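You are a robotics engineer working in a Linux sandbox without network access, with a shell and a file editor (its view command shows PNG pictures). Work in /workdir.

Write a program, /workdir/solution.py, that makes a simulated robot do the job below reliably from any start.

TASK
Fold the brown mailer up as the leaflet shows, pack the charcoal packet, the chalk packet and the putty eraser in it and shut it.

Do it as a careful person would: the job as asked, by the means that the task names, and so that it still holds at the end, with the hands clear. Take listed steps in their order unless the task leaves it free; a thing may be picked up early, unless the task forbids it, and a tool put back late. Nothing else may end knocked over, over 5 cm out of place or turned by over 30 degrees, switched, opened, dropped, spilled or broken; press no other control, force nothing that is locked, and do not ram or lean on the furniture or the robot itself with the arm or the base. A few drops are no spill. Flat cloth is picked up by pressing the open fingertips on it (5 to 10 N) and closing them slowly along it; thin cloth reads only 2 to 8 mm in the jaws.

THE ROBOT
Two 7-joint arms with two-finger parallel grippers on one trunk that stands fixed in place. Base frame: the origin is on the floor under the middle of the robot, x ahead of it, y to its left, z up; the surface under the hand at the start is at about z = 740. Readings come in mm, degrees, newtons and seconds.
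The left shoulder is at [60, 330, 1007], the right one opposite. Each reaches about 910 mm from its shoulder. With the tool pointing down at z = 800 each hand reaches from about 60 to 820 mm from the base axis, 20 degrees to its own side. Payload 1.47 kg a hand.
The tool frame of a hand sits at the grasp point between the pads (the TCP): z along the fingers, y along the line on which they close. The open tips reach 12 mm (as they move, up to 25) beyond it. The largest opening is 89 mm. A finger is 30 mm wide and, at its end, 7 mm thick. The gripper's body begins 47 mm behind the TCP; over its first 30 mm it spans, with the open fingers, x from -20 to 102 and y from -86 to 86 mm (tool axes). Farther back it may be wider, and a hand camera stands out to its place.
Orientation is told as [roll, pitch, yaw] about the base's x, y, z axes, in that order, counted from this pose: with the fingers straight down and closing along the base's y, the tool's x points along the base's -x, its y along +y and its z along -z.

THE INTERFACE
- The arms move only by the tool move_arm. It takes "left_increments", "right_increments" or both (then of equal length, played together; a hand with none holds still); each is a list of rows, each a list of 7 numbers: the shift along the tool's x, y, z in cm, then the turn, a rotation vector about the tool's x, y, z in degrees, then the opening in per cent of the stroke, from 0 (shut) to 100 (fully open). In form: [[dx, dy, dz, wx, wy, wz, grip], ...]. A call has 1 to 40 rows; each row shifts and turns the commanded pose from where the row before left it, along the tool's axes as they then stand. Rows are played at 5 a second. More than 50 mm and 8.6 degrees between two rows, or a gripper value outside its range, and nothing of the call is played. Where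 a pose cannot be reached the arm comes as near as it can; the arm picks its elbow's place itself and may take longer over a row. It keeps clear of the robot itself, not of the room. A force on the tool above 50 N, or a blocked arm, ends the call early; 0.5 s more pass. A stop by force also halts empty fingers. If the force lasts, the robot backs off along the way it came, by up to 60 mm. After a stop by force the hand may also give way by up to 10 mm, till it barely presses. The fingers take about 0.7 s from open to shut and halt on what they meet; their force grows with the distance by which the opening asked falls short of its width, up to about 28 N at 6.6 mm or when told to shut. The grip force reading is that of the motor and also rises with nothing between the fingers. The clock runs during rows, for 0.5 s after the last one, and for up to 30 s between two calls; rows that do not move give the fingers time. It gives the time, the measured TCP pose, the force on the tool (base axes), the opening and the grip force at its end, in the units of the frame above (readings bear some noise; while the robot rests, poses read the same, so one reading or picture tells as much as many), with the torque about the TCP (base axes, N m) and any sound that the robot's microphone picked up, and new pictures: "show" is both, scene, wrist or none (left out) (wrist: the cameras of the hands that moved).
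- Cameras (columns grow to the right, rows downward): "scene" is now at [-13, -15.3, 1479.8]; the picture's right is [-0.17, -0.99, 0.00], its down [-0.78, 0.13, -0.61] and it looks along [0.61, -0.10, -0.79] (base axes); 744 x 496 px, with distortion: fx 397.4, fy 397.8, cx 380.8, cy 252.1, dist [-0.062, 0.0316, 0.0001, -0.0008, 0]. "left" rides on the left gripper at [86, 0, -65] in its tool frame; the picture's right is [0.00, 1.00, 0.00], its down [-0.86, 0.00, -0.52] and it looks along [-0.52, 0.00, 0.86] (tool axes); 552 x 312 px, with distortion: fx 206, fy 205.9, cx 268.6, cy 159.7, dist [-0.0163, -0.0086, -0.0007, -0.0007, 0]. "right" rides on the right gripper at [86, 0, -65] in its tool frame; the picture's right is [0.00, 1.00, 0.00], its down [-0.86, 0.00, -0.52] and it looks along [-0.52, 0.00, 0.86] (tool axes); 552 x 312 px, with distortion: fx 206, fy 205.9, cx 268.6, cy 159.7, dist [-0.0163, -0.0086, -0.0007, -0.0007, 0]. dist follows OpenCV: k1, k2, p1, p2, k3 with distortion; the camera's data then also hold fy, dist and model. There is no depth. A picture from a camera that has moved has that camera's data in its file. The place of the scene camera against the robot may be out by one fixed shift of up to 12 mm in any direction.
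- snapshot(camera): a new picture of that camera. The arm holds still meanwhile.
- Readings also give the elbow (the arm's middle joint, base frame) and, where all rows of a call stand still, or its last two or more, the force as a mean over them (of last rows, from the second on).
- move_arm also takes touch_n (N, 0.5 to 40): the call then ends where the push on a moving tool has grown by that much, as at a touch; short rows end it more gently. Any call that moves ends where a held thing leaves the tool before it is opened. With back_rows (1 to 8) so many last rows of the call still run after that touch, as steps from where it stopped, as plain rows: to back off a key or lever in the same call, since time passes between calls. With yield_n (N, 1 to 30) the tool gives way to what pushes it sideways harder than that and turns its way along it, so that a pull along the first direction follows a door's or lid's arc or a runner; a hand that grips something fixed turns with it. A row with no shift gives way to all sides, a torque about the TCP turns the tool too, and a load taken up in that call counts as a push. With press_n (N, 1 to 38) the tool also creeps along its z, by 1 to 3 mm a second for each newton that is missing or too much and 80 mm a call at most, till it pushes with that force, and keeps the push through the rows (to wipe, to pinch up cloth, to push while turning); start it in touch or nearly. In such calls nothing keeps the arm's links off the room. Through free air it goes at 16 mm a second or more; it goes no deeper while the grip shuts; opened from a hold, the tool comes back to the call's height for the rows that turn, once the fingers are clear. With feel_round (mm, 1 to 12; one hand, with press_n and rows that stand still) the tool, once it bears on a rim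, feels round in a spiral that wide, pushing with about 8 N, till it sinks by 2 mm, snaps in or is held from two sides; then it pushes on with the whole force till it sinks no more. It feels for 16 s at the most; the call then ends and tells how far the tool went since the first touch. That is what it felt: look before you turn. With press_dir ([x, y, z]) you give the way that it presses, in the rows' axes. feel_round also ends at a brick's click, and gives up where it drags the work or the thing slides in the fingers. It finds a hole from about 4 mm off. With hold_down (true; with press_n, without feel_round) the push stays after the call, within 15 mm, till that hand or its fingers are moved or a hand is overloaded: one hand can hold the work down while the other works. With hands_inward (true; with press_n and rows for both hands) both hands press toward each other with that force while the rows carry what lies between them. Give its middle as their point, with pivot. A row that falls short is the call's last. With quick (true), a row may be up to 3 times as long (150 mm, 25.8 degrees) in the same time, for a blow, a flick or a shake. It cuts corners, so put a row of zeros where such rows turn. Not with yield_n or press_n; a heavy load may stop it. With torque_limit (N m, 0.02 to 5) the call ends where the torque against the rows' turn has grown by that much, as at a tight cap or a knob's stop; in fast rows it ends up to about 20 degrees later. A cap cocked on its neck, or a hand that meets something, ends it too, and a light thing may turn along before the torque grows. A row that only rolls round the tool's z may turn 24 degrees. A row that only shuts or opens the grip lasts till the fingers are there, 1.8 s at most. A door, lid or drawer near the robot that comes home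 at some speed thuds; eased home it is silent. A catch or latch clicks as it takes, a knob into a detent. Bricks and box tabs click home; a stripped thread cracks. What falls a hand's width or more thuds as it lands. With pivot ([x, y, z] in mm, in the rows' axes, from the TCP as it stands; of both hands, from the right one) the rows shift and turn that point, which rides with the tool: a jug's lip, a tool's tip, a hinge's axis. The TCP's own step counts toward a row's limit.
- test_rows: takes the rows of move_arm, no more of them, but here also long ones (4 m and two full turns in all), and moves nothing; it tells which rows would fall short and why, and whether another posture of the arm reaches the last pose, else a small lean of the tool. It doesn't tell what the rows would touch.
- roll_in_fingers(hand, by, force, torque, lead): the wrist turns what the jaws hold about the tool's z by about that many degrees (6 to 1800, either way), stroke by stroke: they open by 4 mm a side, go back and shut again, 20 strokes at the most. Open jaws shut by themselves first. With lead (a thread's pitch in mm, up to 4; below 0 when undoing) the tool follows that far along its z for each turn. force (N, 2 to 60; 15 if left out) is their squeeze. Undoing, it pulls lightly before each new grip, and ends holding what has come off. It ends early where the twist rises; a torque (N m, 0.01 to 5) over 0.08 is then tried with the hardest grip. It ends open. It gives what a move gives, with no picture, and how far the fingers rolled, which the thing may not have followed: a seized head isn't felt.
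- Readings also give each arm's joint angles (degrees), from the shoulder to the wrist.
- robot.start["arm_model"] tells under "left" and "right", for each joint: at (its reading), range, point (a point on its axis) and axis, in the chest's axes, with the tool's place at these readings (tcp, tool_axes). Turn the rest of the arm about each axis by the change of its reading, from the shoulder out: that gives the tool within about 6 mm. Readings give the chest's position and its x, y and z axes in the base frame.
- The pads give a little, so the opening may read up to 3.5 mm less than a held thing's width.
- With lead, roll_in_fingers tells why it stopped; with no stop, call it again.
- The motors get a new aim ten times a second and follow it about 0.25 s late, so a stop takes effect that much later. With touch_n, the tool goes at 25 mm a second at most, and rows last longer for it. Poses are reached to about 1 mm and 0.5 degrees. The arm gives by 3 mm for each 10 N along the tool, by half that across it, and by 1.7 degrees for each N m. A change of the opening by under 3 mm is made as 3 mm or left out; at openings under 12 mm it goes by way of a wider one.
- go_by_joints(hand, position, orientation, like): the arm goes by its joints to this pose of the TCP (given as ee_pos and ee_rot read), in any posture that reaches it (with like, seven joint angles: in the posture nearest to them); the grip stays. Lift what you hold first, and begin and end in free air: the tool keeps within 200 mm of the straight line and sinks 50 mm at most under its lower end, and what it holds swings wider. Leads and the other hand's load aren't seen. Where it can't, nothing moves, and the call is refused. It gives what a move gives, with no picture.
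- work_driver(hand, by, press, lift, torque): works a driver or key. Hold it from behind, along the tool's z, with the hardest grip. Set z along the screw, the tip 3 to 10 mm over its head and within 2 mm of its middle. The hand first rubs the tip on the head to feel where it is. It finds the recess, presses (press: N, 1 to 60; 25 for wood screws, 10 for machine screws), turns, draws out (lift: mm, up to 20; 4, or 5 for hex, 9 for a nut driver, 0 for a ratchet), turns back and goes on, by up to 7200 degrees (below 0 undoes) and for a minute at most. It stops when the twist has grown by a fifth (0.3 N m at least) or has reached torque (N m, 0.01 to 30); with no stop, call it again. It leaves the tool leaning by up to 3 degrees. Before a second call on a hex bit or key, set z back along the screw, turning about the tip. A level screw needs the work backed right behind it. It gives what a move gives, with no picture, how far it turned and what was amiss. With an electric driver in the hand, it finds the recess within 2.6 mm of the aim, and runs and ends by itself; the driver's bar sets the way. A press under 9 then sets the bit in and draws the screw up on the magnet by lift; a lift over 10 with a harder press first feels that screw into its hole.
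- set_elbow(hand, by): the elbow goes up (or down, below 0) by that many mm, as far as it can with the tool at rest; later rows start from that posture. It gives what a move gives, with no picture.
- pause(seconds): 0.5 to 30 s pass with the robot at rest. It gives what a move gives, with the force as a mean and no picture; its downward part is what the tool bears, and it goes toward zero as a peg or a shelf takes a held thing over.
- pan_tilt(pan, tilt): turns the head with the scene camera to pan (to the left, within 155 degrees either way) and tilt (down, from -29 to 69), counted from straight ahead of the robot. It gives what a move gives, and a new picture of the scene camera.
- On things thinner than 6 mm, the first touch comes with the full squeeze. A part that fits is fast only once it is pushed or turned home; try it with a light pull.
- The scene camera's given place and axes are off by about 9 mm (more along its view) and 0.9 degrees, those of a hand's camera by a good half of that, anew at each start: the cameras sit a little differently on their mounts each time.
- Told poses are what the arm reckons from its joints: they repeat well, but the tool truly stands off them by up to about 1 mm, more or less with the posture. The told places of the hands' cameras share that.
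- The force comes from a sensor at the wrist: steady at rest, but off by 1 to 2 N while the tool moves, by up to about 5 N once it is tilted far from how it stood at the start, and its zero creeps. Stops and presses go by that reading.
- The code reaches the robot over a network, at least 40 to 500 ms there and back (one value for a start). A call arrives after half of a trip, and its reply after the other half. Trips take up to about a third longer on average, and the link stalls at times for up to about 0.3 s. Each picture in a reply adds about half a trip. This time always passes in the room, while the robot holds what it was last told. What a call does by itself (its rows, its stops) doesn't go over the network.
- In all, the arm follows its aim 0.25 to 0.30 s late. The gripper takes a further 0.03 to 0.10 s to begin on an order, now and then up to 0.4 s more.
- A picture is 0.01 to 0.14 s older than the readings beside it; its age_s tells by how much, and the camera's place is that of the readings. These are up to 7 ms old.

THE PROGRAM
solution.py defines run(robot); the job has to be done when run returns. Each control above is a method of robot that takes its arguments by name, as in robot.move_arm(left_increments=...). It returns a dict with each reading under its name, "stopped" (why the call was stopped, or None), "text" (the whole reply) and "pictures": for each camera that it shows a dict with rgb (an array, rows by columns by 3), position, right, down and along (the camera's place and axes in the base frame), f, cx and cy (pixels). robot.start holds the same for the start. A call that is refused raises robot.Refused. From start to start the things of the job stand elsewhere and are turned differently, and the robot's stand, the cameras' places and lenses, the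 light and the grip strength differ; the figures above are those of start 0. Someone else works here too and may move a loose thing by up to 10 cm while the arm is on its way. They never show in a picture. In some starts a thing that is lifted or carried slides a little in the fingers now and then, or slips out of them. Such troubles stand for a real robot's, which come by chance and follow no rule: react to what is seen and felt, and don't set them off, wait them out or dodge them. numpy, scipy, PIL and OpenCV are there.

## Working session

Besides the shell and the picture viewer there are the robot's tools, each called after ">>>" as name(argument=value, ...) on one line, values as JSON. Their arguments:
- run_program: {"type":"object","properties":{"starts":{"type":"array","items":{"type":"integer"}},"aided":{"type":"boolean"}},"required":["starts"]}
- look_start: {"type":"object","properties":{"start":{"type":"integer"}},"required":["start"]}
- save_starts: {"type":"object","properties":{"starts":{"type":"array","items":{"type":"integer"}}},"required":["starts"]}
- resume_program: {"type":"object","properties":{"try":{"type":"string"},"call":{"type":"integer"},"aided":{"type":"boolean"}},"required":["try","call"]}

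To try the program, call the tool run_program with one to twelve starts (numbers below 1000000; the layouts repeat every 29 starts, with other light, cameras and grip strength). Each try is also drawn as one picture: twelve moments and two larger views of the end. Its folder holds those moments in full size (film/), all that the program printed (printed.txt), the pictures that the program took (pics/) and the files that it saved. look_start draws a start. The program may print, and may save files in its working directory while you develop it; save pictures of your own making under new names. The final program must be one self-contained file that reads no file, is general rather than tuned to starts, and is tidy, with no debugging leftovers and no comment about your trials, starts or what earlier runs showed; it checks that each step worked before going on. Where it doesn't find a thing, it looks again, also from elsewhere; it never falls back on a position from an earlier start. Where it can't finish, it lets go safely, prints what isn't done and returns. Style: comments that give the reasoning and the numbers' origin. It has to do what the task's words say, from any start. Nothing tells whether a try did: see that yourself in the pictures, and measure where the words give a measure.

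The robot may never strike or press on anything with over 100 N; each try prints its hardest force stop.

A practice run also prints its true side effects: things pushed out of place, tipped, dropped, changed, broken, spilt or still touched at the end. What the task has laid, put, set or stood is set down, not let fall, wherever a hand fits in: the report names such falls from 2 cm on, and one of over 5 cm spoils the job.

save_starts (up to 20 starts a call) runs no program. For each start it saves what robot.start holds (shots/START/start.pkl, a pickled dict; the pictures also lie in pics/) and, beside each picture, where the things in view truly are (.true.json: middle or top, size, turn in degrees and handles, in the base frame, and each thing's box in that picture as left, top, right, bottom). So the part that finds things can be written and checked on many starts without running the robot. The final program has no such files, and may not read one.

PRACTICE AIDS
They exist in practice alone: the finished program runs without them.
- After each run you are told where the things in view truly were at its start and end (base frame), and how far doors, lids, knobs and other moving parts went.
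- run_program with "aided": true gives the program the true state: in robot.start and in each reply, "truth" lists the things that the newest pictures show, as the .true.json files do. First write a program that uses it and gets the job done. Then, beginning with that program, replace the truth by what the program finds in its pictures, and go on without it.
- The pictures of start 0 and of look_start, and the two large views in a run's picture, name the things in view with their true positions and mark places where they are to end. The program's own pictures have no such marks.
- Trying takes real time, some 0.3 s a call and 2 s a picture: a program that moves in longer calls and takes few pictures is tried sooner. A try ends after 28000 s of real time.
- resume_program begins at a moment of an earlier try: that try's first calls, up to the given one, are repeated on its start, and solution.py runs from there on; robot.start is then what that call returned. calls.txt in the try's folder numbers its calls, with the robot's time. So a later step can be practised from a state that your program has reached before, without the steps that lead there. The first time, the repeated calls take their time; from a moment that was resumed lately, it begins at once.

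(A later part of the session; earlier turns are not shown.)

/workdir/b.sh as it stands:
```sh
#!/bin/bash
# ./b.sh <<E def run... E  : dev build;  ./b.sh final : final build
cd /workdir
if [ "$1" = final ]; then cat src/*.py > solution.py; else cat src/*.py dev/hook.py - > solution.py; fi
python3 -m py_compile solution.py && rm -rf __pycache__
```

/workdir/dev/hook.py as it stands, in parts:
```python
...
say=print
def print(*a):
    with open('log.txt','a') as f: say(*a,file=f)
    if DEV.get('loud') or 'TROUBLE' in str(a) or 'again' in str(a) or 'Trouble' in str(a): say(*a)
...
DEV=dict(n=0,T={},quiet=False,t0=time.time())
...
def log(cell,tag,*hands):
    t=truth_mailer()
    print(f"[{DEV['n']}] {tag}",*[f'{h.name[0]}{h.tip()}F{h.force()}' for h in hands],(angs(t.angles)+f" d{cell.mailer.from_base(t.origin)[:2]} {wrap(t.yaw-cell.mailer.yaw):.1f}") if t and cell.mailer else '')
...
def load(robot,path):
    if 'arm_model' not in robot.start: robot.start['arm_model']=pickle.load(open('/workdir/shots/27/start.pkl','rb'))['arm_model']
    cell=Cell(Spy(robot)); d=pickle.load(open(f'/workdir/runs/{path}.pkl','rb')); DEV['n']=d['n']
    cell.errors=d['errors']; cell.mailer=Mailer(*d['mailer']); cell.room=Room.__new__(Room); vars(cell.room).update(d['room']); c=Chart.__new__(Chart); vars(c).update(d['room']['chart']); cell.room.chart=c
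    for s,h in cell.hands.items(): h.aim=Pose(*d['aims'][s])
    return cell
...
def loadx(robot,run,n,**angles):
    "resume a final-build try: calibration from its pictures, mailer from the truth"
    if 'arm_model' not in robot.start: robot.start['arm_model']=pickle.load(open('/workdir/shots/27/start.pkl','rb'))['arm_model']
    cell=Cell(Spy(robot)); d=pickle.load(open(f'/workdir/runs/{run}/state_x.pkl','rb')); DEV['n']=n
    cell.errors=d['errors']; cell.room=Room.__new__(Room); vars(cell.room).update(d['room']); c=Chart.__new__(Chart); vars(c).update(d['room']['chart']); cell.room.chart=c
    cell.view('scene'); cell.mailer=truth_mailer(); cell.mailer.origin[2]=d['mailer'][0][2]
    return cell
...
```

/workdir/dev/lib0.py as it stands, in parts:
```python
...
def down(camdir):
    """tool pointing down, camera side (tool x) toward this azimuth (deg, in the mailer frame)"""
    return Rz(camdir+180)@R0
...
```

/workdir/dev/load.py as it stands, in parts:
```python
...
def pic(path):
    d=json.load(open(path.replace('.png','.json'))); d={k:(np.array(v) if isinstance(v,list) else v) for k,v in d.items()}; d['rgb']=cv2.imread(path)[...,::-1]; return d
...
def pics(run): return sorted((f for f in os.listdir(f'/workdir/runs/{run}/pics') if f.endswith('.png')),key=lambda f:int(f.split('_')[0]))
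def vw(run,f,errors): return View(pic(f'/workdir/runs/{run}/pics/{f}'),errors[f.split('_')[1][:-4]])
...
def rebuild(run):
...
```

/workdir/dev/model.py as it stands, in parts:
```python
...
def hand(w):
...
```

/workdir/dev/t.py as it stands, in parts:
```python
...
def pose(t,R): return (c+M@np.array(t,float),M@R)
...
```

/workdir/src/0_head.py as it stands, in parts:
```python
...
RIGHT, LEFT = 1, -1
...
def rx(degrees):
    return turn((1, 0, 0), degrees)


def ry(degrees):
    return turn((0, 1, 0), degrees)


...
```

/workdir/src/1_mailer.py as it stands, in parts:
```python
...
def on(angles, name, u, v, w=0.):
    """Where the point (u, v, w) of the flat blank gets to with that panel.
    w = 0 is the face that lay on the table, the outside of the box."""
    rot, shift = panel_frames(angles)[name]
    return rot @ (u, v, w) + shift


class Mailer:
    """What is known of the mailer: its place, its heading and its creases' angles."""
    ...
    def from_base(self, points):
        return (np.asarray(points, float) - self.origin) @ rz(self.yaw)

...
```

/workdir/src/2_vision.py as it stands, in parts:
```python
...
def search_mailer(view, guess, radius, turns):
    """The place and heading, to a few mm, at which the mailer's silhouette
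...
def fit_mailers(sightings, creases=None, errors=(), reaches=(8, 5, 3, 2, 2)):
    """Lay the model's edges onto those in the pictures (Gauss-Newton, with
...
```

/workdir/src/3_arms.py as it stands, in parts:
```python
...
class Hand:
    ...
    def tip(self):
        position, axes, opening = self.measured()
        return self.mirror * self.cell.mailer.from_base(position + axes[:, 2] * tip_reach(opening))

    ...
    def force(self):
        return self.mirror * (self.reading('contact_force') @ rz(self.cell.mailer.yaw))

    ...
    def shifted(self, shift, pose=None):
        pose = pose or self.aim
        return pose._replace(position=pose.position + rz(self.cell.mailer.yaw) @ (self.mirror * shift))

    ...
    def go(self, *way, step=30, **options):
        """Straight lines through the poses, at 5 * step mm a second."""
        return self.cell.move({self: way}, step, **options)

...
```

View /tmp/a.png

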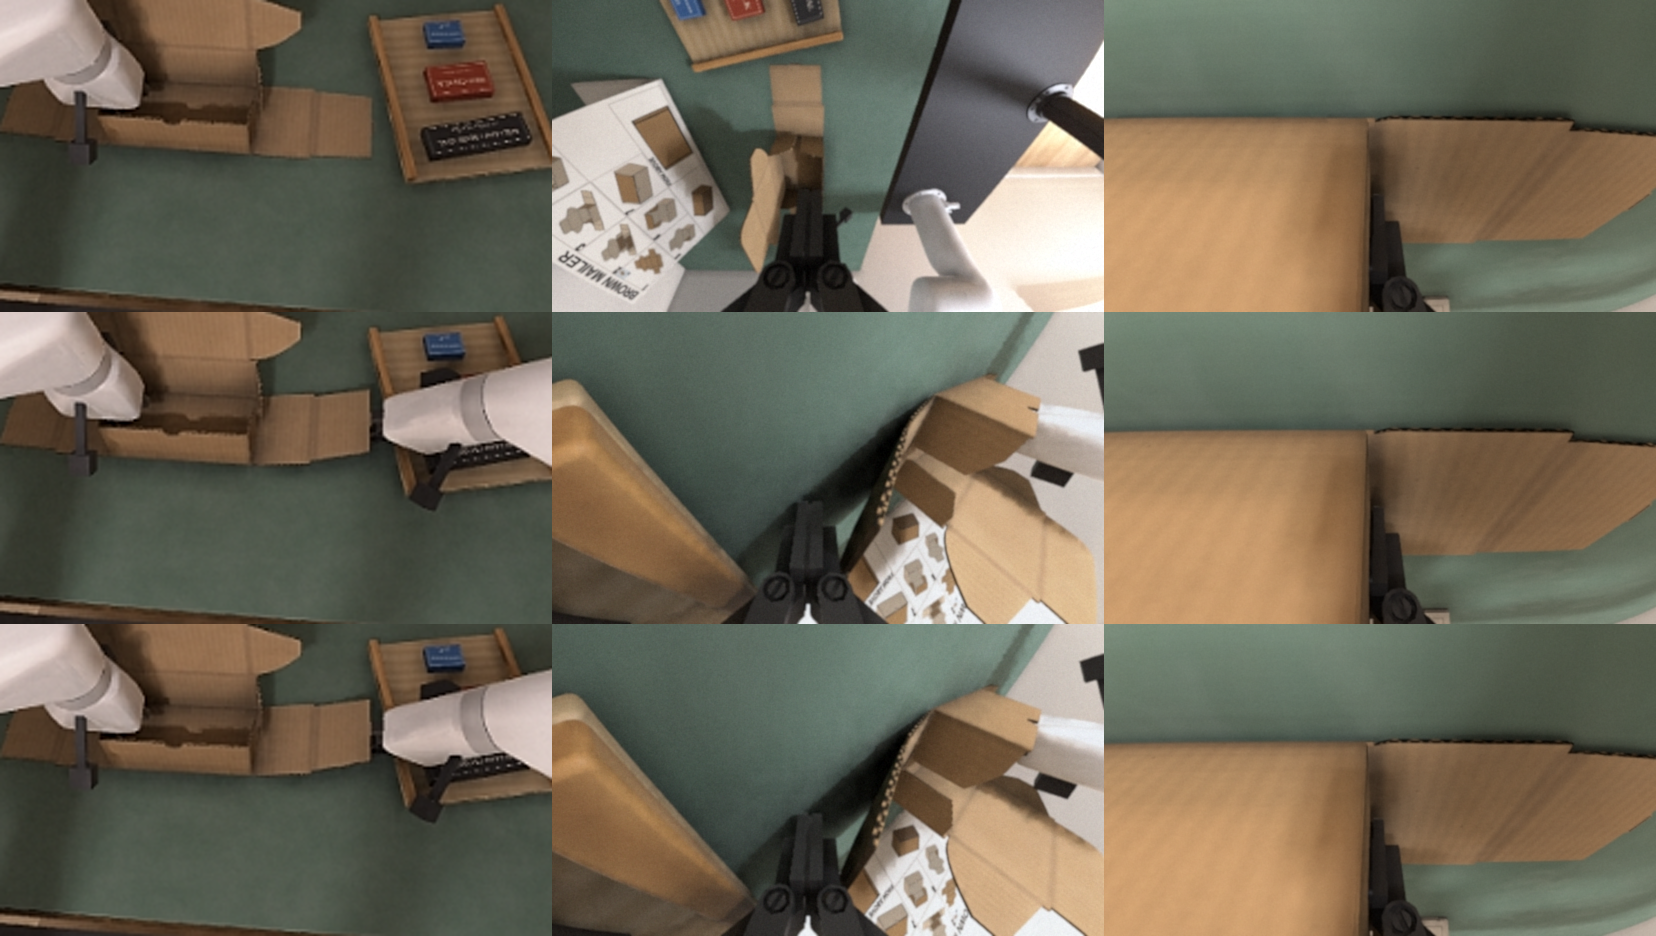

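```bash
cd /workdir && python3 - <<'E'
exec(open('dev/load.py').read())
def row(run,n):
    ims=[]
    for k,c in enumerate(('scene','right','left')):
        im=cv2.imread(f'runs/{run}/pics/{n+k:03d}_{c}.png')
        if c=='scene': im=im[180:360,220:540]
        ims.append(cv2.resize(im,(552,312),interpolation=cv2.INTER_CUBIC))
    return np.hstack(ims)
f=cv2.imread('runs/127_start5202/film/06_532s.png'); print(f.shape)
h,w=f.shape[:2]
cv2.imwrite('/tmp/a.png',np.vstack([row('127_start5234',289),row('127_start5202',346),np.hstack([cv2.resize(f[int(h*.35):int(h*.7),int(w*.3):int(w*.7)],(552,312)),np.zeros((312,1104,3),np.uint8)])]))
def tcp(run,f,m):
    p=pic(f'runs/{run}/pics/{f}'); 
    C=np.array([p['right'],p['down'],p['along']]).T; L=np.array([[0,1,0],[-.857,0,-.515],[-.515,0,.857]]).T
    R=C@L.T; t=p['position']-R@[86,0,-65]; return m.from_base(t+R[:,2]*24.4)
for run,ns in (('127_start5202',(284,294,299,306,312)),('127_start5234',(261,271,276,283,289))):
    cell=rebuild(run); m=Mailer((424,163,cell.mailer.origin[2]) if '5202' in run else (430,130,cell.mailer.origin[2]),-89,{'front':84,'back':82,**{(n+' ear',s):85 for n in('front','back') for s in(1,-1)}})
    for n in ns:
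        V=[vw(run,f'{n+k:03d}_{c}.png',cell.errors) for k,c in enumerate(('scene','right','left'))]
        if n==ns[0]: m=search_mailer(V[0],m,60,np.arange(-10,11,2))
        if n==ns[1]: m.angles.update({('outer',1):11,('top',1):5,('inner',1):5})
        fit=fit_mailers([(m,V)],{'front':5,'back':6,('outer',1):8,('inner',1):8}); m=fit.mailers[0]
        print(run,n,m.origin,round(m.yaw,1),{k:round(float(m.angles.get(k,0))) for k in('front','back',('outer',1),('inner',1))},'R',tcp(run,f'{n+1:03d}_right.png',m),'L',tcp(run,f'{n+2:03d}_left.png',m),fit.count,round(fit.spread,2))
E
```

```text
(400, 640, 3)
127_start5202 284 [422.6 173.4 740. ] -89.9 {'front': 91, 'back': 84, ('outer', 1): 0, ('inner', 1): 1} R [258.9 -39.5 319.1] L [-92.5   3.8   9.5] 389 0.29
127_start5202 294 [424.2 173.2 740. ] -89.9 {'front': 89, 'back': 84, ('outer', 1): 13, ('inner', 1): 4} R [224.9  -0.7   9.6] L [-92.5   2.8   9.5] 239 0.29
127_start5202 299 [426.  174.7 740. ] -89.4 {'front': 89, 'back': 79, ('outer', 1): 12, ('inner', 1): 1} R [226.3  -4.7   9.6] L [-94.2   1.   19.3] 238 0.49
127_start5202 306 [427.2 172.  740. ] -89.6 {'front': 89, 'back': 78, ('outer', 1): 14, ('inner', 1): -1} R [223.8  -5.    9.5] L [-92.5   0.2  21.8] 258 0.42
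127_start5202 312 [424.9 172.5 740. ] -89.4 {'front': 88, 'back': 89, ('outer', 1): 14, ('inner', 1): 2} R [224.4  -3.8   9.5] L [-92.3   2.3  11.1] 262 0.26
127_start5234 261 [436.8 123.5 740. ] -91.1 {'front': 90, 'back': 84, ('outer', 1): 1, ('inner', 1): -2} R [261.6 -35.2 319.2] L [-91.9   1.5   9.6] 386 0.3
127_start5234 271 [437.6 124.2 740. ] -90.9 {'front': 88, 'back': 84, ('outer', 1): 14, ('inner', 1): 3} R [223.7  -0.8  13.1] L [-90.8   1.4   9.6] 319 0.33
127_start5234 276 [439.7 125.4 740. ] -90.0 {'front': 78, 'back': 78, ('outer', 1): 12, ('inner', 1): 1} R [225.   -6.2  13.1] L [-96.    1.6  18.7] 208 0.45
127_start5234 283 [440.3 125.1 740. ] -91.1 {'front': 76, 'back': 78, ('outer', 1): 15, ('inner', 1): 1} R [224.8  -2.5  13.1] L [-91.7   0.6  20.8] 287 0.6
127_start5234 289 [438.3 126.1 740. ] -90.8 {'front': 82, 'back': 88, ('outer', 1): 14, ('inner', 1): 2} R [225.8  -1.9  13. ] L [-91.    3.2  10.9] 298 0.31
```

View /tmp/a.png

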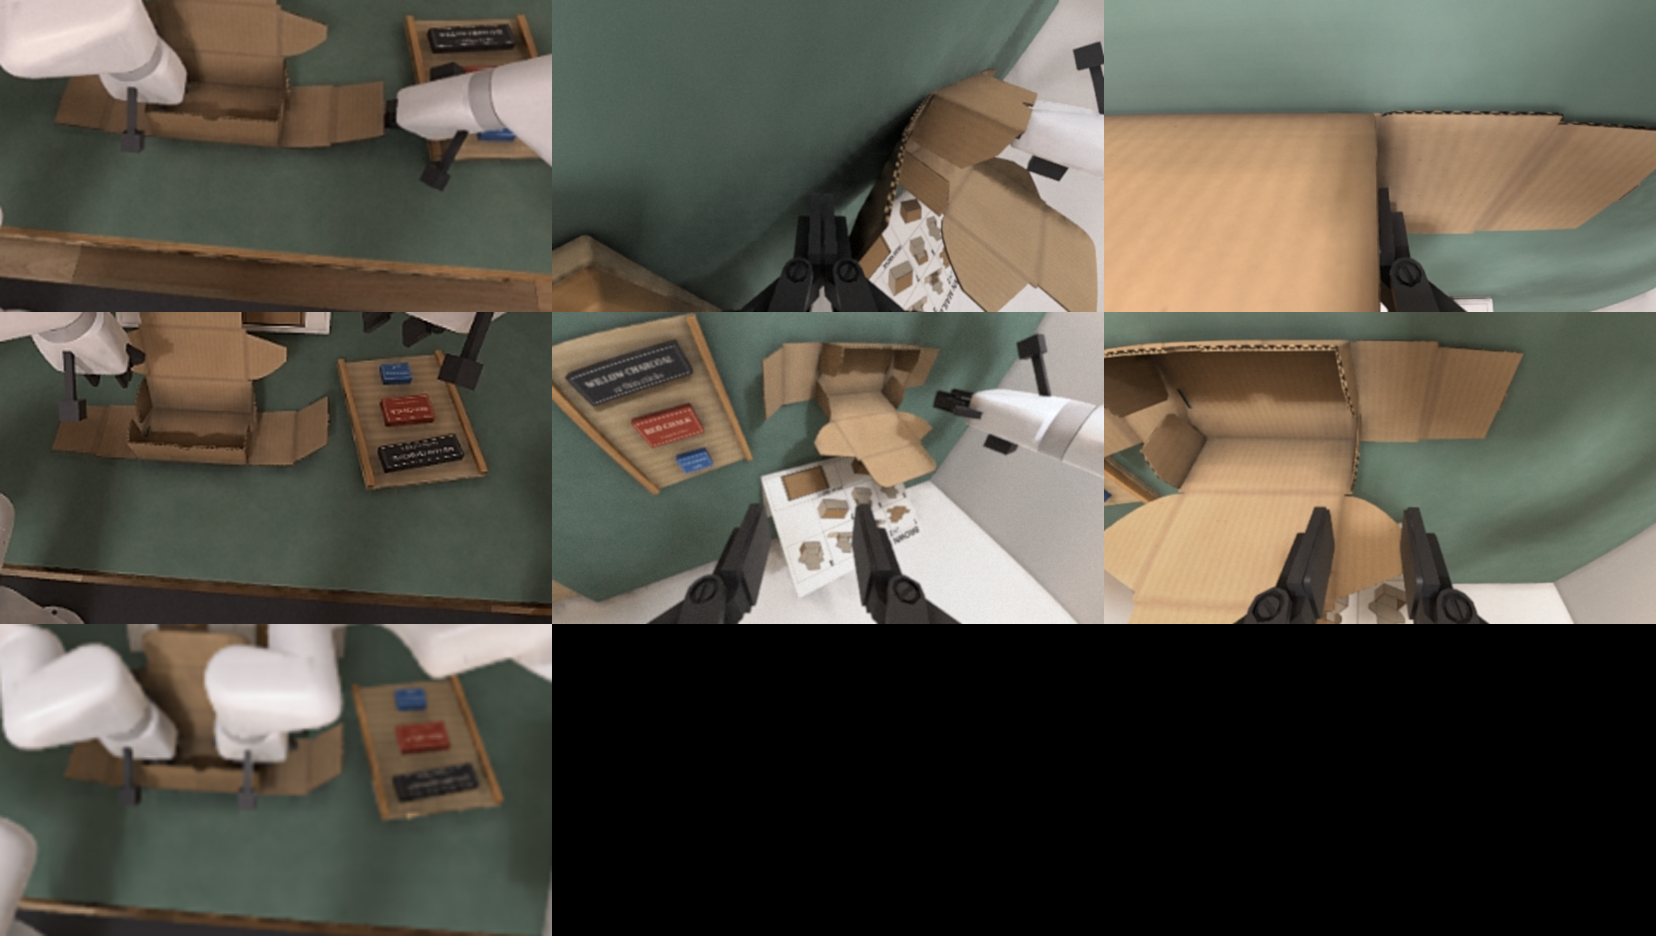

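```bash
cd /workdir && ./b.sh <<'E'
def run(robot):
    DEV['aided']=True; DEV['loud']=True
    cell=loadx(robot,'127_start5202',287)
    side=RIGHT; hand=cell.hands[side]
    def flap(outer, top, inner, along):
        return on({('outer', 1): outer, ('top', 1): top, ('inner', 1): inner}, ('inner', 1), 173 + along, 2)
    def finger(tip):
        return hand.pose(tip, rx(15) @ ry(45) @ down(-90), 0, (0, 6, 0))
    def full(tag):
        T={}
        for c in ('right','left','scene'):
            r=robot.snapshot(camera=c); T.update({t['name'].replace('brown mailer ',''):t for t in r['truth']})
        DEV['T']=T; log(cell,tag,*cell.hands.values())
    full('begin')
    way=[finger(flap(outer, 4, 4, along)) for outer, along in ((40, 52), (60, 50), (80, 33), (90, 25))]
    a=hand.aim
    for i,p in enumerate(way):
        for s in ((1/3,2/3,1) if i==0 else (.5,1)):
            hand.go(p._replace(position=a.position+s*(p.position-a.position)),step=10); full(f'raise {i} {s:.1f}')
        a=p
E
```

```text
(no output)
```

>>> resume_program(try="127_start5202", call=287, aided=true)

```text
start 5202: the program ran to its end; ended at 526 s after 40 calls; force stops 0; side effects: mailer left front ear is still touched; mailer left back ear is still touched; mailer right inner is still touched; picture: runs/128_start5202/film.png
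truly, at the start (base frame, mm): brown mailer middle [302.0, 156.0, 741.0], turned -81.0 degrees; charcoal packet middle [409.0, -200.0, 757.0], turned 105.0 degrees; brown mailer inside top [306.0, 156.0, 743.0], turned -81.0 degrees; chalk packet middle [494.0, -184.0, 757.0], turned 101.0 degrees; putty eraser middle [574.0, -168.0, 757.0], turned 98.0 degrees; brown mailer lid middle [474.0, 184.0, 741.0], turned to -0.0 degrees (shut 90.0, open 0.0); brown mailer tuck flap middle [555.0, 197.0, 741.0], turned to -0.0 degrees (shut 90.0, open 0.0); brown mailer left lid wing middle [455.0, 291.0, 741.0], turned to 0.0 degrees (shut 90.0, open 0.0); brown mailer back wall middle [389.0, 170.0, 741.0], turned to -0.0 degrees (shut 90.0, open 0.0); brown mailer right lid wing middle [490.0, 76.0, 741.0], turned to 0.0 degrees (shut 90.0, open 0.0); brown mailer left back ear middle [369.0, 281.0, 741.0], turned to 0.0 degrees (shut 90.0, open 0.0); goods board middle [490.0, -184.0, 750.0], turned 101.0 degrees; brown mailer right back ear middle [405.0, 58.0, 741.0], turned to 0.0 degrees (shut 90.0, open 0.0); mailer leaflet middle [767.0, 168.0, 873.0], turned -89.0 degrees; brown mailer left outer wall middle [281.0, 284.0, 741.0], turned to -0.0 degrees (shut 90.0, open 0.0); brown mailer left wall top middle [274.0, 323.0, 741.0], turned to 0.0 degrees (shut 90.0, open 0.0)
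truly, at the end (base frame, mm): brown mailer middle [424.0, 175.0, 742.0], turned -90.0 degrees; charcoal packet middle [409.0, -201.0, 757.0], turned 105.0 degrees; brown mailer inside top [428.0, 175.0, 743.0], turned -90.0 degrees; chalk packet middle [494.0, -184.0, 757.0], turned 101.0 degrees; brown mailer right inner wall middle [424.0, 87.0, 857.0], turned to 4.0 degrees (shut 90.0, open 0.0); brown mailer left front ear middle [395.0, 265.0, 777.0], turned to 90.3 degrees (shut 90.0, open 0.0); brown mailer left back ear middle [453.0, 265.0, 777.0], turned to 90.3 degrees (shut 90.0, open 0.0); brown mailer right wall top middle [425.0, 82.0, 818.0], turned to 4.7 degrees (shut 90.0, open 0.0); brown mailer left outer wall middle [423.0, 305.0, 742.0], turned to 0.6 degrees (shut 90.0, open 0.0); brown mailer right lid wing middle [481.0, 67.0, 863.0], turned to 0.1 degrees (shut 90.0, open 0.0); brown mailer right outer wall middle [425.0, 82.0, 778.0], turned to 89.6 degrees (shut 90.0, open 0.0); brown mailer left wall top middle [423.0, 345.0, 742.0], turned to -0.0 degrees (shut 90.0, open 0.0); brown mailer right front ear middle [396.0, 85.0, 777.0], turned to 89.4 degrees (shut 90.0, open 0.0); brown mailer front wall middle [372.0, 175.0, 778.0], turned to 89.8 degrees (shut 90.0, open 0.0); brown mailer back wall middle [477.0, 176.0, 778.0], turned to 87.7 degrees (shut 90.0, open 0.0); brown mailer left lid wing middle [479.0, 284.0, 863.0], turned to 0.1 degrees (shut 90.0, open 0.0)
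truly, parts that move: brown mailer lid turns from 90 (shut) to 0 (open) degrees: -0 at the start, -0.5 to 6.5 on the way, 0.5 at the end; brown mailer tuck flap turns from 90 (shut) to 0 (open) degrees: -0 at the start, -0 to 0.2 on the way, 0.1 at the end; brown mailer left lid wing turns from 90 (shut) to 0 (open) degrees: 0 at the start, 0 to 0.1 on the way, 0.1 at the end; brown mailer back wall turns from 90 (shut) to 0 (open) degrees: -0 at the start, -0 to 87.7 on the way, 87.7 at the end; brown mailer right lid wing turns from 90 (shut) to 0 (open) degrees: 0 at the start, 0 to 0.1 on the way, 0.1 at the end; brown mailer left back ear turns from 90 (shut) to 0 (open) degrees: 0 at the start, -0.1 to 137.7 on the way, 90.3 at the end; brown mailer right back ear turns from 90 (shut) to 0 (open) degrees: 0 at the start, -1.4 to 137.4 on the way, 88.7 at the end; brown mailer left outer wall turns from 90 (shut) to 0 (open) degrees: -0 at the start, -0 to 3.1 on the way, 0.6 at the end
[288] begin r[227.9  -1.3   9.5]F[0.5 1.3 3.7] l[89.1  2.5 10.4]F[1.2 1.1 5.3] B87 F90 Ro11 Rt5 Ri4 Lbe90 Lfe90 d[ 0.2 -0. ] -0.0
[289] raise 0 0.3 r[216.6   0.3  35.2]F[ 0.6  1.3 -0.1] l[89.1  2.4 10.4]F[1.4 0.1 4.3] B87 F90 Ro18 Rt8 Ri8 Lbe90 Lfe90 d[0.2 0.4] 0.2
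[290] raise 0 0.7 r[204.6   1.5  61. ]F[ 0.2  1.1 -0.5] l[88.9  2.3 10.4]F[1.  1.2 4.7] B88 F90 Ro28 Rt8 Ri8 Lbe90 Lfe90 d[0.4 0.2] 0.5
[291] raise 0 1.0 r[194.3   3.2  87. ]F[ 0.5  1.3 -0.5] l[88.8  2.2 10.4]F[1.2 1.  5. ] B88 F90 Ro39 Rt8 Ri7 Lbe90 Lfe90 d[0.8 0.2] 0.6
[292] raise 1 0.5 r[176.1   3.1 100.4]F[-0.1  1.8 -0.4] l[88.9  2.2 10.4]F[1.1 0.2 4.5] B88 F90 Ro49 Rt8 Ri7 Lbe90 Lfe90 d[ 0.6 -0. ] 0.5
[293] raise 1 1.0 r[157.3   2.9 113.2]F[ 0.5  1.4 -0.2] l[88.9  2.1 10.3]F[ 0.9 -0.2  4.3] B88 F90 Ro58 Rt7 Ri7 Lbe90 Lfe90 d[ 0.6 -0.2] 0.2
[294] raise 2 0.5 r[136.1   2.  111.4]F[0.5 1.4 0.5] l[88.9  2.1 10.3]F[ 1.  -0.8  5. ] B88 F90 Ro68 Rt7 Ri6 Lbe90 Lfe90 d[ 0.4 -0.6] 0.2
[295] raise 2 1.0 r[114.6   3.  109.7]F[0.9 1.6 0.5] l[88.8  2.1 10.2]F[ 0.8 -0.5  4.6] B88 F90 Ro78 Rt6 Ri6 Rbe88 Rfe88 Lbe90 Lfe90 d[ 0.4 -0.2] 0.2
[296] raise 3 0.5 r[104.9   2.3 106.3]F[0.8 1.7 0.5] l[88.8  2.1 10.2]F[ 0.9 -0.6  4.9] B88 F90 Ro84 Rt5 Ri4 Rbe89 Rfe89 Lbe90 Lfe90 d[ 0.4 -0.6] 0.2
[297] raise 3 1.0 r[ 95.4   2.  103.4]F[0.8 1.  0.8] l[88.8  2.1 10.2]F[ 1.1 -0.6  4.9] B88 F90 Ro90 Rt5 Ri4 Rfe89 Lbe90 Lfe90 d[ 0.4 -0.6] 0.2
```

```bash
cd /workdir && cat >> dev/hook.py <<'E'

def full(cell,tag):
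    T={}
    for c in ('right','left','scene'):
        r=cell.robot.snapshot(camera=c); T.update({t['name'].replace('brown mailer ',''):t for t in r['truth']})
    DEV['T']=T; log(cell,tag,*cell.hands.values())
E
./b.sh <<'E'
def run(robot):
    DEV['aided']=True; DEV['loud']=True
    cell=loadx(robot,'127_start5202',287)
    side=RIGHT; hand=cell.hands[side]; holder=cell.hands[LEFT]
    def flap(outer, top, inner, along):
        return on({('outer', 1): outer, ('top', 1): top, ('inner', 1): inner}, ('inner', 1), 173 + along, 2)
    def finger(tip):
        return hand.pose(tip, rx(15) @ ry(45) @ down(-90), 0, (0, 6, 0))
    full(cell,'begin')
    holder.aim=holder.aim._replace(opening=0); hand.aim=hand.aim._replace(opening=0)
    level=holder.tip()[2]-2.2
    for _ in range(8):
        if holder.tip()[2] > level + 0.5 and holder.force()[2] < 30:
            holder.go(holder.shifted((0, 0, -1.5)), step=3)
    full(cell,'pressed')
    holder.go(holder.shifted((0, 0, 0.3 * max(holder.force()[2] - 3, 0))), step=3)
    full(cell,'eased')
    way=[finger(flap(outer, 4, 4, along)) for outer, along in ((40, 52), (60, 50), (80, 33), (90, 25))]
    for i,p in enumerate(way):
        hand.go(p,step=10); full(cell,f'raise {i}')
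E
```

```text
(no output)
```

>>> resume_program(try="127_start5202", call=287, aided=true)

```text
start 5202: the program ran to its end; ended at 529 s after 34 calls; force stops 0; side effects: mailer left front ear is still touched; mailer left back ear is still touched; mailer right inner is still touched; picture: runs/129_start5202/film.png
truly, at the start (base frame, mm): brown mailer middle [302.0, 156.0, 741.0], turned -81.0 degrees; charcoal packet middle [409.0, -200.0, 757.0], turned 105.0 degrees; brown mailer inside top [306.0, 156.0, 743.0], turned -81.0 degrees; chalk packet middle [494.0, -184.0, 757.0], turned 101.0 degrees; putty eraser middle [574.0, -168.0, 757.0], turned 98.0 degrees; brown mailer lid middle [474.0, 184.0, 741.0], turned to -0.0 degrees (shut 90.0, open 0.0); brown mailer tuck flap middle [555.0, 197.0, 741.0], turned to -0.0 degrees (shut 90.0, open 0.0); brown mailer left lid wing middle [455.0, 291.0, 741.0], turned to 0.0 degrees (shut 90.0, open 0.0); brown mailer back wall middle [389.0, 170.0, 741.0], turned to -0.0 degrees (shut 90.0, open 0.0); brown mailer right lid wing middle [490.0, 76.0, 741.0], turned to 0.0 degrees (shut 90.0, open 0.0); brown mailer left back ear middle [369.0, 281.0, 741.0], turned to 0.0 degrees (shut 90.0, open 0.0); goods board middle [490.0, -184.0, 750.0], turned 101.0 degrees; brown mailer right back ear middle [405.0, 58.0, 741.0], turned to 0.0 degrees (shut 90.0, open 0.0); mailer leaflet middle [767.0, 168.0, 873.0], turned -89.0 degrees; brown mailer left outer wall middle [281.0, 284.0, 741.0], turned to -0.0 degrees (shut 90.0, open 0.0); brown mailer left wall top middle [274.0, 323.0, 741.0], turned to 0.0 degrees (shut 90.0, open 0.0)
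truly, at the end (base frame, mm): brown mailer middle [424.0, 175.0, 742.0], turned -90.0 degrees; charcoal packet middle [409.0, -200.0, 757.0], turned 105.0 degrees; brown mailer inside top [428.0, 175.0, 743.0], turned -90.0 degrees; chalk packet middle [494.0, -184.0, 757.0], turned 101.0 degrees; brown mailer right inner wall middle [424.0, 87.0, 857.0], turned to 3.9 degrees (shut 90.0, open 0.0); brown mailer left front ear middle [395.0, 265.0, 776.0], turned to 90.4 degrees (shut 90.0, open 0.0); brown mailer left back ear middle [453.0, 265.0, 777.0], turned to 90.3 degrees (shut 90.0, open 0.0); brown mailer right wall top middle [424.0, 82.0, 818.0], turned to 4.6 degrees (shut 90.0, open 0.0); brown mailer left outer wall middle [423.0, 305.0, 742.0], turned to 0.6 degrees (shut 90.0, open 0.0); brown mailer right lid wing middle [477.0, 67.0, 864.0], turned to 0.1 degrees (shut 90.0, open 0.0); brown mailer right outer wall middle [424.0, 82.0, 779.0], turned to 89.3 degrees (shut 90.0, open 0.0); brown mailer left wall top middle [423.0, 345.0, 742.0], turned to -0.0 degrees (shut 90.0, open 0.0); brown mailer front wall middle [373.0, 175.0, 778.0], turned to 91.3 degrees (shut 90.0, open 0.0); brown mailer back wall middle [476.0, 176.0, 778.0], turned to 89.1 degrees (shut 90.0, open 0.0); brown mailer left lid wing middle [476.0, 285.0, 863.0], turned to 0.1 degrees (shut 90.0, open 0.0); brown mailer left inner wall middle [423.0, 384.0, 743.0], turned to 0.0 degrees (shut 90.0, open 0.0)
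truly, parts that move: brown mailer lid turns from 90 (shut) to 0 (open) degrees: -0 at the start, -0 to -0 on the way, -0 at the end; brown mailer tuck flap turns from 90 (shut) to 0 (open) degrees: -0 at the start, -0 to -0 on the way, -0 at the end; brown mailer left lid wing turns from 90 (shut) to 0 (open) degrees: 0 at the start, 0 to 0.1 on the way, 0.1 at the end; brown mailer back wall turns from 90 (shut) to 0 (open) degrees: -0 at the start, -0 to 89.7 on the way, 89.1 at the end; brown mailer right lid wing turns from 90 (shut) to 0 (open) degrees: 0 at the start, 0 to 0.1 on the way, 0.1 at the end; brown mailer left back ear turns from 90 (shut) to 0 (open) degrees: 0 at the start, 0 to 91.2 on the way, 90.3 at the end; brown mailer right back ear turns from 90 (shut) to 0 (open) degrees: 0 at the start, 0 to 89.4 on the way, 89.4 at the end; brown mailer left outer wall turns from 90 (shut) to 0 (open) degrees: -0 at the start, -0 to 0.7 on the way, 0.6 at the end
[291] begin r[227.8  -1.4   9.5]F[0.5 1.3 3.7] l[89.4  2.9 10.6]F[1.2 1.1 5.3] B87 F90 Ro11 Rt5 Ri4 Lbe90 Lfe90 d[ 0.2 -0. ] -0.0
[301] pressed r[227.8  -1.5   9.6]F[0.4 1.8 3.5] l[88.6  2.7  8.5]F[ 4.6 -3.3 30.7] B90 F92 Ro11 Rt5 Ri5 Lbe91 Lfe91 d[ 0.2 -0. ] -0.0
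[305] eased r[227.9  -1.5   9.5]F[0.9 1.3 3.8] l[88.8  2.6  8.7]F[-0.1  1.6  8. ] B90 F92 Ro11 Rt5 Ri5 Lbe91 Lfe91 d[ 0.2 -0. ] -0.0
[309] raise 0 r[194.    2.7  87.3]F[ 0.3  1.6 -0.5] l[89.   2.5  8.8]F[1.2 0.6 8.7] B89 F91 Ro38 Rt9 Ri8 Lbe90 Lfe90 d[ 0.2 -0. ] -0.0
[313] raise 1 r[157.6   2.8 113.1]F[ 0.2  1.4 -0.1] l[88.9  2.5  8.8]F[0.3 1.5 7.5] B89 F91 Ro58 Rt8 Ri7 Lbe90 Lfe90 d[ 0.4 -0.8] -0.0
[317] raise 2 r[113.8   2.7 109.9]F[0.9 1.4 0.4] l[88.8  2.3  8.7]F[ 0.9 -1.2 11. ] B89 F91 Ro78 Rt6 Ri5 Rbe88 Rfe89 Lbe90 Lfe90 d[ 0.4 -0.8] -0.0
[321] raise 3 r[ 95.6   2.  103.4]F[0.7 1.4 0.8] l[88.8  2.3  8.7]F[-0.7  2.   6.4] B89 F91 Ro89 Rt5 Ri4 Rbe89 Rfe89 Lbe90 Lfe90 d[ 0.4 -0.8] -0.0
```

```bash
cd /workdir && ./b.sh <<'E'
def run(robot):
    DEV['aided']=True; DEV['loud']=True
    cell=loadx(robot,'127_start5202',288)
    full(cell,'begin'); say(robot.start['text'][:1500])
E
for r in 5234 5017 5048; do n=$(awk '$4=="pause"{c++} c==6{print $1; exit}' runs/127_start$r/calls.txt); awk -v n=$n '$1>=n+6 && $1<=n+46 {printf "%s:%.1f:%s ", $1,$2-p,substr($4,1,2)} {p=$2}' runs/127_start$r/calls.txt; echo; echo; done;  awk '$1>=260 && $1<=400 {printf "%s:%.1f:%s ", $1,$2-p,substr($4,1,2)} {p=$2}' runs/127_start5202/calls.txt
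python3 - <<'E'
exec(open('dev/load.py').read())
run='127_start5202'; cell=rebuild(run)
m=Mailer((424,172,740),-89,{'front':80,'back':78,**{(n+' ear',s):85 for n in('front','back') for s in(1,-1)},('outer',1):15,('top',1):40})
for n in (346,362,373,391,425,448):
    V=[vw(run,f'{n+k:03d}_{c}.png',cell.errors) for k,c in enumerate(('scene','right','left'))]
    fit=fit_mailers([(m,V)],{'front':5,'back':6,('outer',1):15,('top',1):15}); m=fit.mailers[0]
    print(n,m.origin,round(m.yaw,1),{k:round(float(m.angles.get(k,0))) for k in('front','back',('outer',1),('top',1))},fit.count,round(fit.spread,2))
E
```

```text
238:5.6:go 239:0.2:te 240:4.6:mo 241:2.1:mo 242:1.5:mo 243:3.4:mo 244:1.5:mo 245:0.1:sn 246:0.2:sn 247:0.2:sn 248:2.3:mo 249:1.2:mo 250:0.1:sn 251:0.2:sn 252:0.2:sn 253:1.1:mo 254:2.1:mo 255:1.3:mo 256:1.5:mo 257:0.1:sn 258:0.2:sn 259:0.2:sn 260:1.5:mo 261:1.0:mo 262:0.9:mo 263:0.1:sn 264:0.2:sn 265:0.2:sn 266:5.0:mo 267:4.5:mo 268:2.7:mo 269:2.1:mo 270:2.3:mo 271:2.9:mo 272:2.0:mo 273:1.3:mo 274:3.2:mo 275:1.5:mo 276:1.7:mo 277:3.2:mo 278:1.5:mo 

247:6.5:go 248:0.1:te 249:4.7:mo 250:2.1:mo 251:1.4:mo 252:3.5:mo 253:1.4:mo 254:0.2:sn 255:0.2:sn 256:0.2:sn 257:2.0:mo 258:1.3:mo 259:0.1:sn 260:0.2:sn 261:0.2:sn 262:1.0:mo 263:2.0:mo 264:1.3:mo 265:1.5:mo 266:0.1:sn 267:0.2:sn 268:0.1:sn 269:1.5:mo 270:1.0:mo 271:1.1:mo 272:0.1:sn 273:0.2:sn 274:0.2:sn 275:5.0:mo 276:4.5:mo 277:3.2:mo 278:2.1:mo 279:1.9:mo 280:2.9:mo 281:2.0:mo 282:1.3:mo 283:3.0:mo 284:1.7:mo 285:1.4:mo 286:3.3:mo 287:1.4:mo 

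231:6.6:go 232:0.1:te 233:4.7:mo 234:2.0:mo 235:1.5:mo 236:3.5:mo 237:1.4:mo 238:0.2:sn 239:0.2:sn 240:0.2:sn 241:2.3:mo 242:1.3:mo 243:0.1:sn 244:0.2:sn 245:0.2:sn 246:1.0:mo 247:1.9:mo 248:1.3:mo 249:1.5:mo 250:0.1:sn 251:0.2:sn 252:0.2:sn 253:1.5:mo 254:1.0:mo 255:0.9:mo 256:0.1:sn 257:0.2:sn 258:0.3:sn 259:5.2:mo 260:4.5:mo 261:2.7:mo 262:2.2:mo 263:1.9:mo 264:2.8:mo 265:2.1:mo 266:1.2:mo 267:3.1:mo 268:1.5:mo 269:1.5:mo 270:3.2:mo 271:1.5:mo 

260:6.4:go 261:0.1:te 262:4.7:mo 263:2.0:mo 264:1.5:mo 265:3.4:mo 266:1.5:mo 267:0.1:sn 268:0.1:sn 269:0.2:sn 270:2.0:mo 271:1.2:mo 272:0.1:sn 273:0.2:sn 274:0.1:sn 275:1.0:mo 276:2.2:mo 277:1.3:mo 278:1.5:mo 279:0.1:sn 280:0.1:sn 281:0.2:sn 282:1.4:mo 283:1.0:mo 284:0.8:mo 285:0.1:sn 286:0.2:sn 287:0.1:sn 288:5.0:mo 289:4.5:mo 290:2.7:mo 291:2.0:mo 292:1.5:mo 293:3.3:mo 294:2.4:mo 295:2.8:mo 296:2.7:mo 297:2.0:mo 298:1.5:mo 299:3.6:mo 300:2.2:mo 301:2.9:mo 302:2.6:mo 303:2.1:mo 304:1.4:mo 305:3.9:mo 306:2.3:mo 307:2.8:mo 308:2.2:mo 309:1.7:mo 310:1.4:mo 311:2.3:mo 312:1.8:mo 313:1.5:mo 314:1.2:go 315:0.1:te 316:2.2:mo 317:0.1:sn 318:0.2:sn 319:0.1:sn 320:1.6:mo 321:1.7:mo 322:2.4:mo 323:1.2:mo 324:1.5:mo 325:0.1:sn 326:0.1:sn 327:0.2:sn 328:1.2:mo 329:1.1:mo 330:1.0:mo 331:0.9:mo 332:1.0:mo 333:0.1:sn 334:0.2:sn 335:0.1:sn 336:1.8:mo 337:1.4:go 338:0.1:te 339:4.7:mo 340:2.0:mo 341:1.5:mo 342:3.4:mo 343:1.5:mo 344:0.0:sn 345:0.2:sn 346:0.1:sn 347:2.1:mo 348:0.8:mo 349:0.1:sn 350:0.2:sn 351:0.1:sn 352:1.0:mo 353:2.3:mo 354:1.2:mo 355:1.5:mo 356:0.1:sn 357:0.1:sn 358:0.3:sn 359:1.4:mo 360:1.2:mo 361:1.1:mo 362:0.1:sn 363:0.1:sn 364:0.2:sn 365:4.9:mo 366:4.5:mo 367:2.7:mo 368:2.0:mo 369:1.5:mo 370:3.3:mo 371:2.3:mo 372:2.8:mo 373:2.7:mo 374:2.0:mo 375:1.5:mo 376:3.5:mo 377:2.3:mo 378:2.8:mo 379:2.7:mo 380:2.0:mo 381:1.5:mo 382:4.0:mo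 383:2.2:mo 384:2.9:mo 385:2.3:mo 386:1.7:mo 387:1.5:mo 388:2.2:mo 389:1.9:mo 390:1.4:mo 391:1.2:go 392:0.1:te 393:2.2:mo 394:0.1:sn 395:0.2:sn 396:0.1:sn 397:1.6:mo 398:1.7:mo 399:2.3:mo 400:1.2:mo 346 [424.6 173.9 740. ] -89.5 {'front': 78, 'back': 78, ('outer', 1): 10, ('top', 1): 37} 507 0.44
362 [423.9 169.4 740. ] -89.6 {'front': 76, 'back': 82, ('outer', 1): 11, ('top', 1): 37} 389 0.27
373 [425.6 170.6 740. ] -89.4 {'front': 80, 'back': 82, ('outer', 1): 9, ('top', 1): 40} 264 0.32
391 [424.8 167.2 740. ] -89.2 {'front': 83, 'back': 87, ('outer', 1): 9, ('top', 1): 40} 233 0.24
425 [423.8 170.5 740. ] -89.6 {'front': 82, 'back': 78, ('outer', 1): 11, ('top', 1): 38} 449 0.42
448 [424.3 161.4 740. ] -89.1 {'front': 76, 'back': 82, ('outer', 1): 11, ('top', 1): 38} 395 0.26
```

>>> resume_program(try="127_start5202", call=288, aided=true)

```text
start 5202: the program ran to its end; ended at 517 s after 4 calls; force stops 0; side effects: mailer left front ear is still touched; mailer left back ear is still touched; mailer right inner is still touched; picture: runs/130_start5202/film.png
truly, at the start (base frame, mm): brown mailer middle [302.0, 156.0, 741.0], turned -81.0 degrees; charcoal packet middle [409.0, -200.0, 757.0], turned 105.0 degrees; brown mailer inside top [306.0, 156.0, 743.0], turned -81.0 degrees; chalk packet middle [494.0, -184.0, 757.0], turned 101.0 degrees; putty eraser middle [574.0, -168.0, 757.0], turned 98.0 degrees; brown mailer lid middle [474.0, 184.0, 741.0], turned to -0.0 degrees (shut 90.0, open 0.0); brown mailer tuck flap middle [555.0, 197.0, 741.0], turned to -0.0 degrees (shut 90.0, open 0.0); brown mailer left lid wing middle [455.0, 291.0, 741.0], turned to 0.0 degrees (shut 90.0, open 0.0); brown mailer back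 wall middle [389.0, 170.0, 741.0], turned to -0.0 degrees (shut 90.0, open 0.0); brown mailer right lid wing middle [490.0, 76.0, 741.0], turned to 0.0 degrees (shut 90.0, open 0.0); brown mailer left back ear middle [369.0, 281.0, 741.0], turned to 0.0 degrees (shut 90.0, open 0.0); goods board middle [490.0, -184.0, 750.0], turned 101.0 degrees; brown mailer right back ear middle [405.0, 58.0, 741.0], turned to 0.0 degrees (shut 90.0, open 0.0); mailer leaflet middle [767.0, 168.0, 873.0], turned -89.0 degrees; brown mailer left outer wall middle [281.0, 284.0, 741.0], turned to -0.0 degrees (shut 90.0, open 0.0); brown mailer left wall top middle [274.0, 323.0, 741.0], turned to 0.0 degrees (shut 90.0, open 0.0)
truly, at the end (base frame, mm): brown mailer middle [424.0, 175.0, 742.0], turned -89.0 degrees; charcoal packet middle [409.0, -201.0, 757.0], turned 105.0 degrees; brown mailer inside top [428.0, 175.0, 743.0], turned -89.0 degrees; chalk packet middle [494.0, -184.0, 757.0], turned 101.0 degrees; brown mailer right inner wall middle [425.0, 85.0, 857.0], turned to 3.8 degrees (shut 90.0, open 0.0); brown mailer left front ear middle [395.0, 265.0, 777.0], turned to 90.2 degrees (shut 90.0, open 0.0); brown mailer left back ear middle [454.0, 265.0, 777.0], turned to 90.2 degrees (shut 90.0, open 0.0); brown mailer right wall top middle [425.0, 80.0, 818.0], turned to 4.6 degrees (shut 90.0, open 0.0); brown mailer left outer wall middle [423.0, 305.0, 742.0], turned to 0.6 degrees (shut 90.0, open 0.0); brown mailer right lid wing middle [482.0, 67.0, 863.0], turned to 0.1 degrees (shut 90.0, open 0.0); brown mailer right outer wall middle [425.0, 81.0, 778.0], turned to 88.4 degrees (shut 90.0, open 0.0); brown mailer left wall top middle [423.0, 345.0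, 742.0], turned to -0.0 degrees (shut 90.0, open 0.0); brown mailer right front ear middle [396.0, 85.0, 777.0], turned to 89.3 degrees (shut 90.0, open 0.0); brown mailer front wall middle [373.0, 175.0, 778.0], turned to 89.7 degrees (shut 90.0, open 0.0); brown mailer back wall middle [477.0, 176.0, 778.0], turned to 87.5 degrees (shut 90.0, open 0.0); brown mailer left lid wing middle [479.0, 285.0, 863.0], turned to 0.1 degrees (shut 90.0, open 0.0)
truly, parts that move: brown mailer lid turns from 90 (shut) to 0 (open) degrees: -0 at the start, -0 to -0 on the way, -0 at the end; brown mailer tuck flap turns from 90 (shut) to 0 (open) degrees: -0 at the start, -0 to -0 on the way, -0 at the end; brown mailer left lid wing turns from 90 (shut) to 0 (open) degrees: 0 at the start, 0 to 0.1 on the way, 0.1 at the end; brown mailer back wall turns from 90 (shut) to 0 (open) degrees: -0 at the start, -0 to 87.5 on the way, 87.5 at the end; brown mailer right lid wing turns from 90 (shut) to 0 (open) degrees: 0 at the start, 0 to 0.1 on the way, 0.1 at the end; brown mailer left back ear turns from 90 (shut) to 0 (open) degrees: 0 at the start, 0 to 90.6 on the way, 90.2 at the end; brown mailer right back ear turns from 90 (shut) to 0 (open) degrees: 0 at the start, 0 to 89.3 on the way, 89.3 at the end; brown mailer left outer wall turns from 90 (shut) to 0 (open) degrees: -0 at the start, -0 to 0.6 on the way, 0.6 at the end
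[292] begin r[ 97.4   3.7 101.6]F[0.7 1.2 0.7] l[89.6  3.1 10.5]F[0.8 0.8 4.5] B88 F90 Ro88 Rt5 Ri4 Rfe89 Lbe90 Lfe90 d[0. 0.] 0.0
time: 516.4
left_ee_pos: [420.2, 265.0, 774.3]
left_ee_rot: [-0.1, -14.5, 0.5]
left_contact_force: [0.8, 0.8, 4.5]
left_ft_torque: [0.0, -0.05, 0.03]
left_grip_width: 3.2
left_grip_force: 25.2
left_joint angles: [-85.9, 52.4, 86.7, 153.6, -90.6, 49.6, -107.8]
left_elbow: [128.8, 560.1, 1183.0]
right_ee_pos: [424.7, 60.8, 858.3]
right_ee_rot: [44.7, -14.9, 0.8]
right_contact_force: [1.2, -0.7, 0.7]
right_ft_torque: [-0.05, 0.19, 0.19]
right_grip_width: 0.0
right_grip_force: 23.0
right_joint angles: [-43.4, 72.9, 79.0, 132.3, -101.4, 25.3, -88.3]
right_elbow: [301.0, -487.0, 1084.0]
right joints allow a turn about the tool's z of: [270.0, -180.0]
chest position: [-0.0, 0.1, 1006.9]
chest axes: [[1.0, 0.0, 0.0001], [0.0, 1.0, 0.0], [-0.0001, 0.0, 1.0]]
head pan, tilt: [5.0, 58.0]
```

```bash
cd /workdir && ls runs/128_start5202/pics | grep png | head -8; python3 - <<'E'
exec(open('dev/load.py').read())
P=[f for f in pics('128_start5202') if int(f[:3])>0]
r=[f for f in P if 'right' in f][0]; s=[f for f in P if 'scene' in f][0]
def row(run,r,s):
    a=cv2.imread(f'runs/{run}/pics/{r}')[50:250,290:510]; b=cv2.imread(f'runs/{run}/pics/{s}')[225:285,335:401]
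    return np.hstack([cv2.resize(x,(550,500),interpolation=cv2.INTER_CUBIC) for x in (a,b)])
im=np.vstack([row('127_start5202','313_right.png','312_scene.png'),row('128_start5202',r,s)])
cv2.imwrite('/tmp/a.png',(255*(im/255.)**.7).astype(np.uint8))
E
```

```text
325_left.png
326_scene.png
327_right.png
328_left.png
329_scene.png
331_right.png
332_left.png
333_scene.png
```

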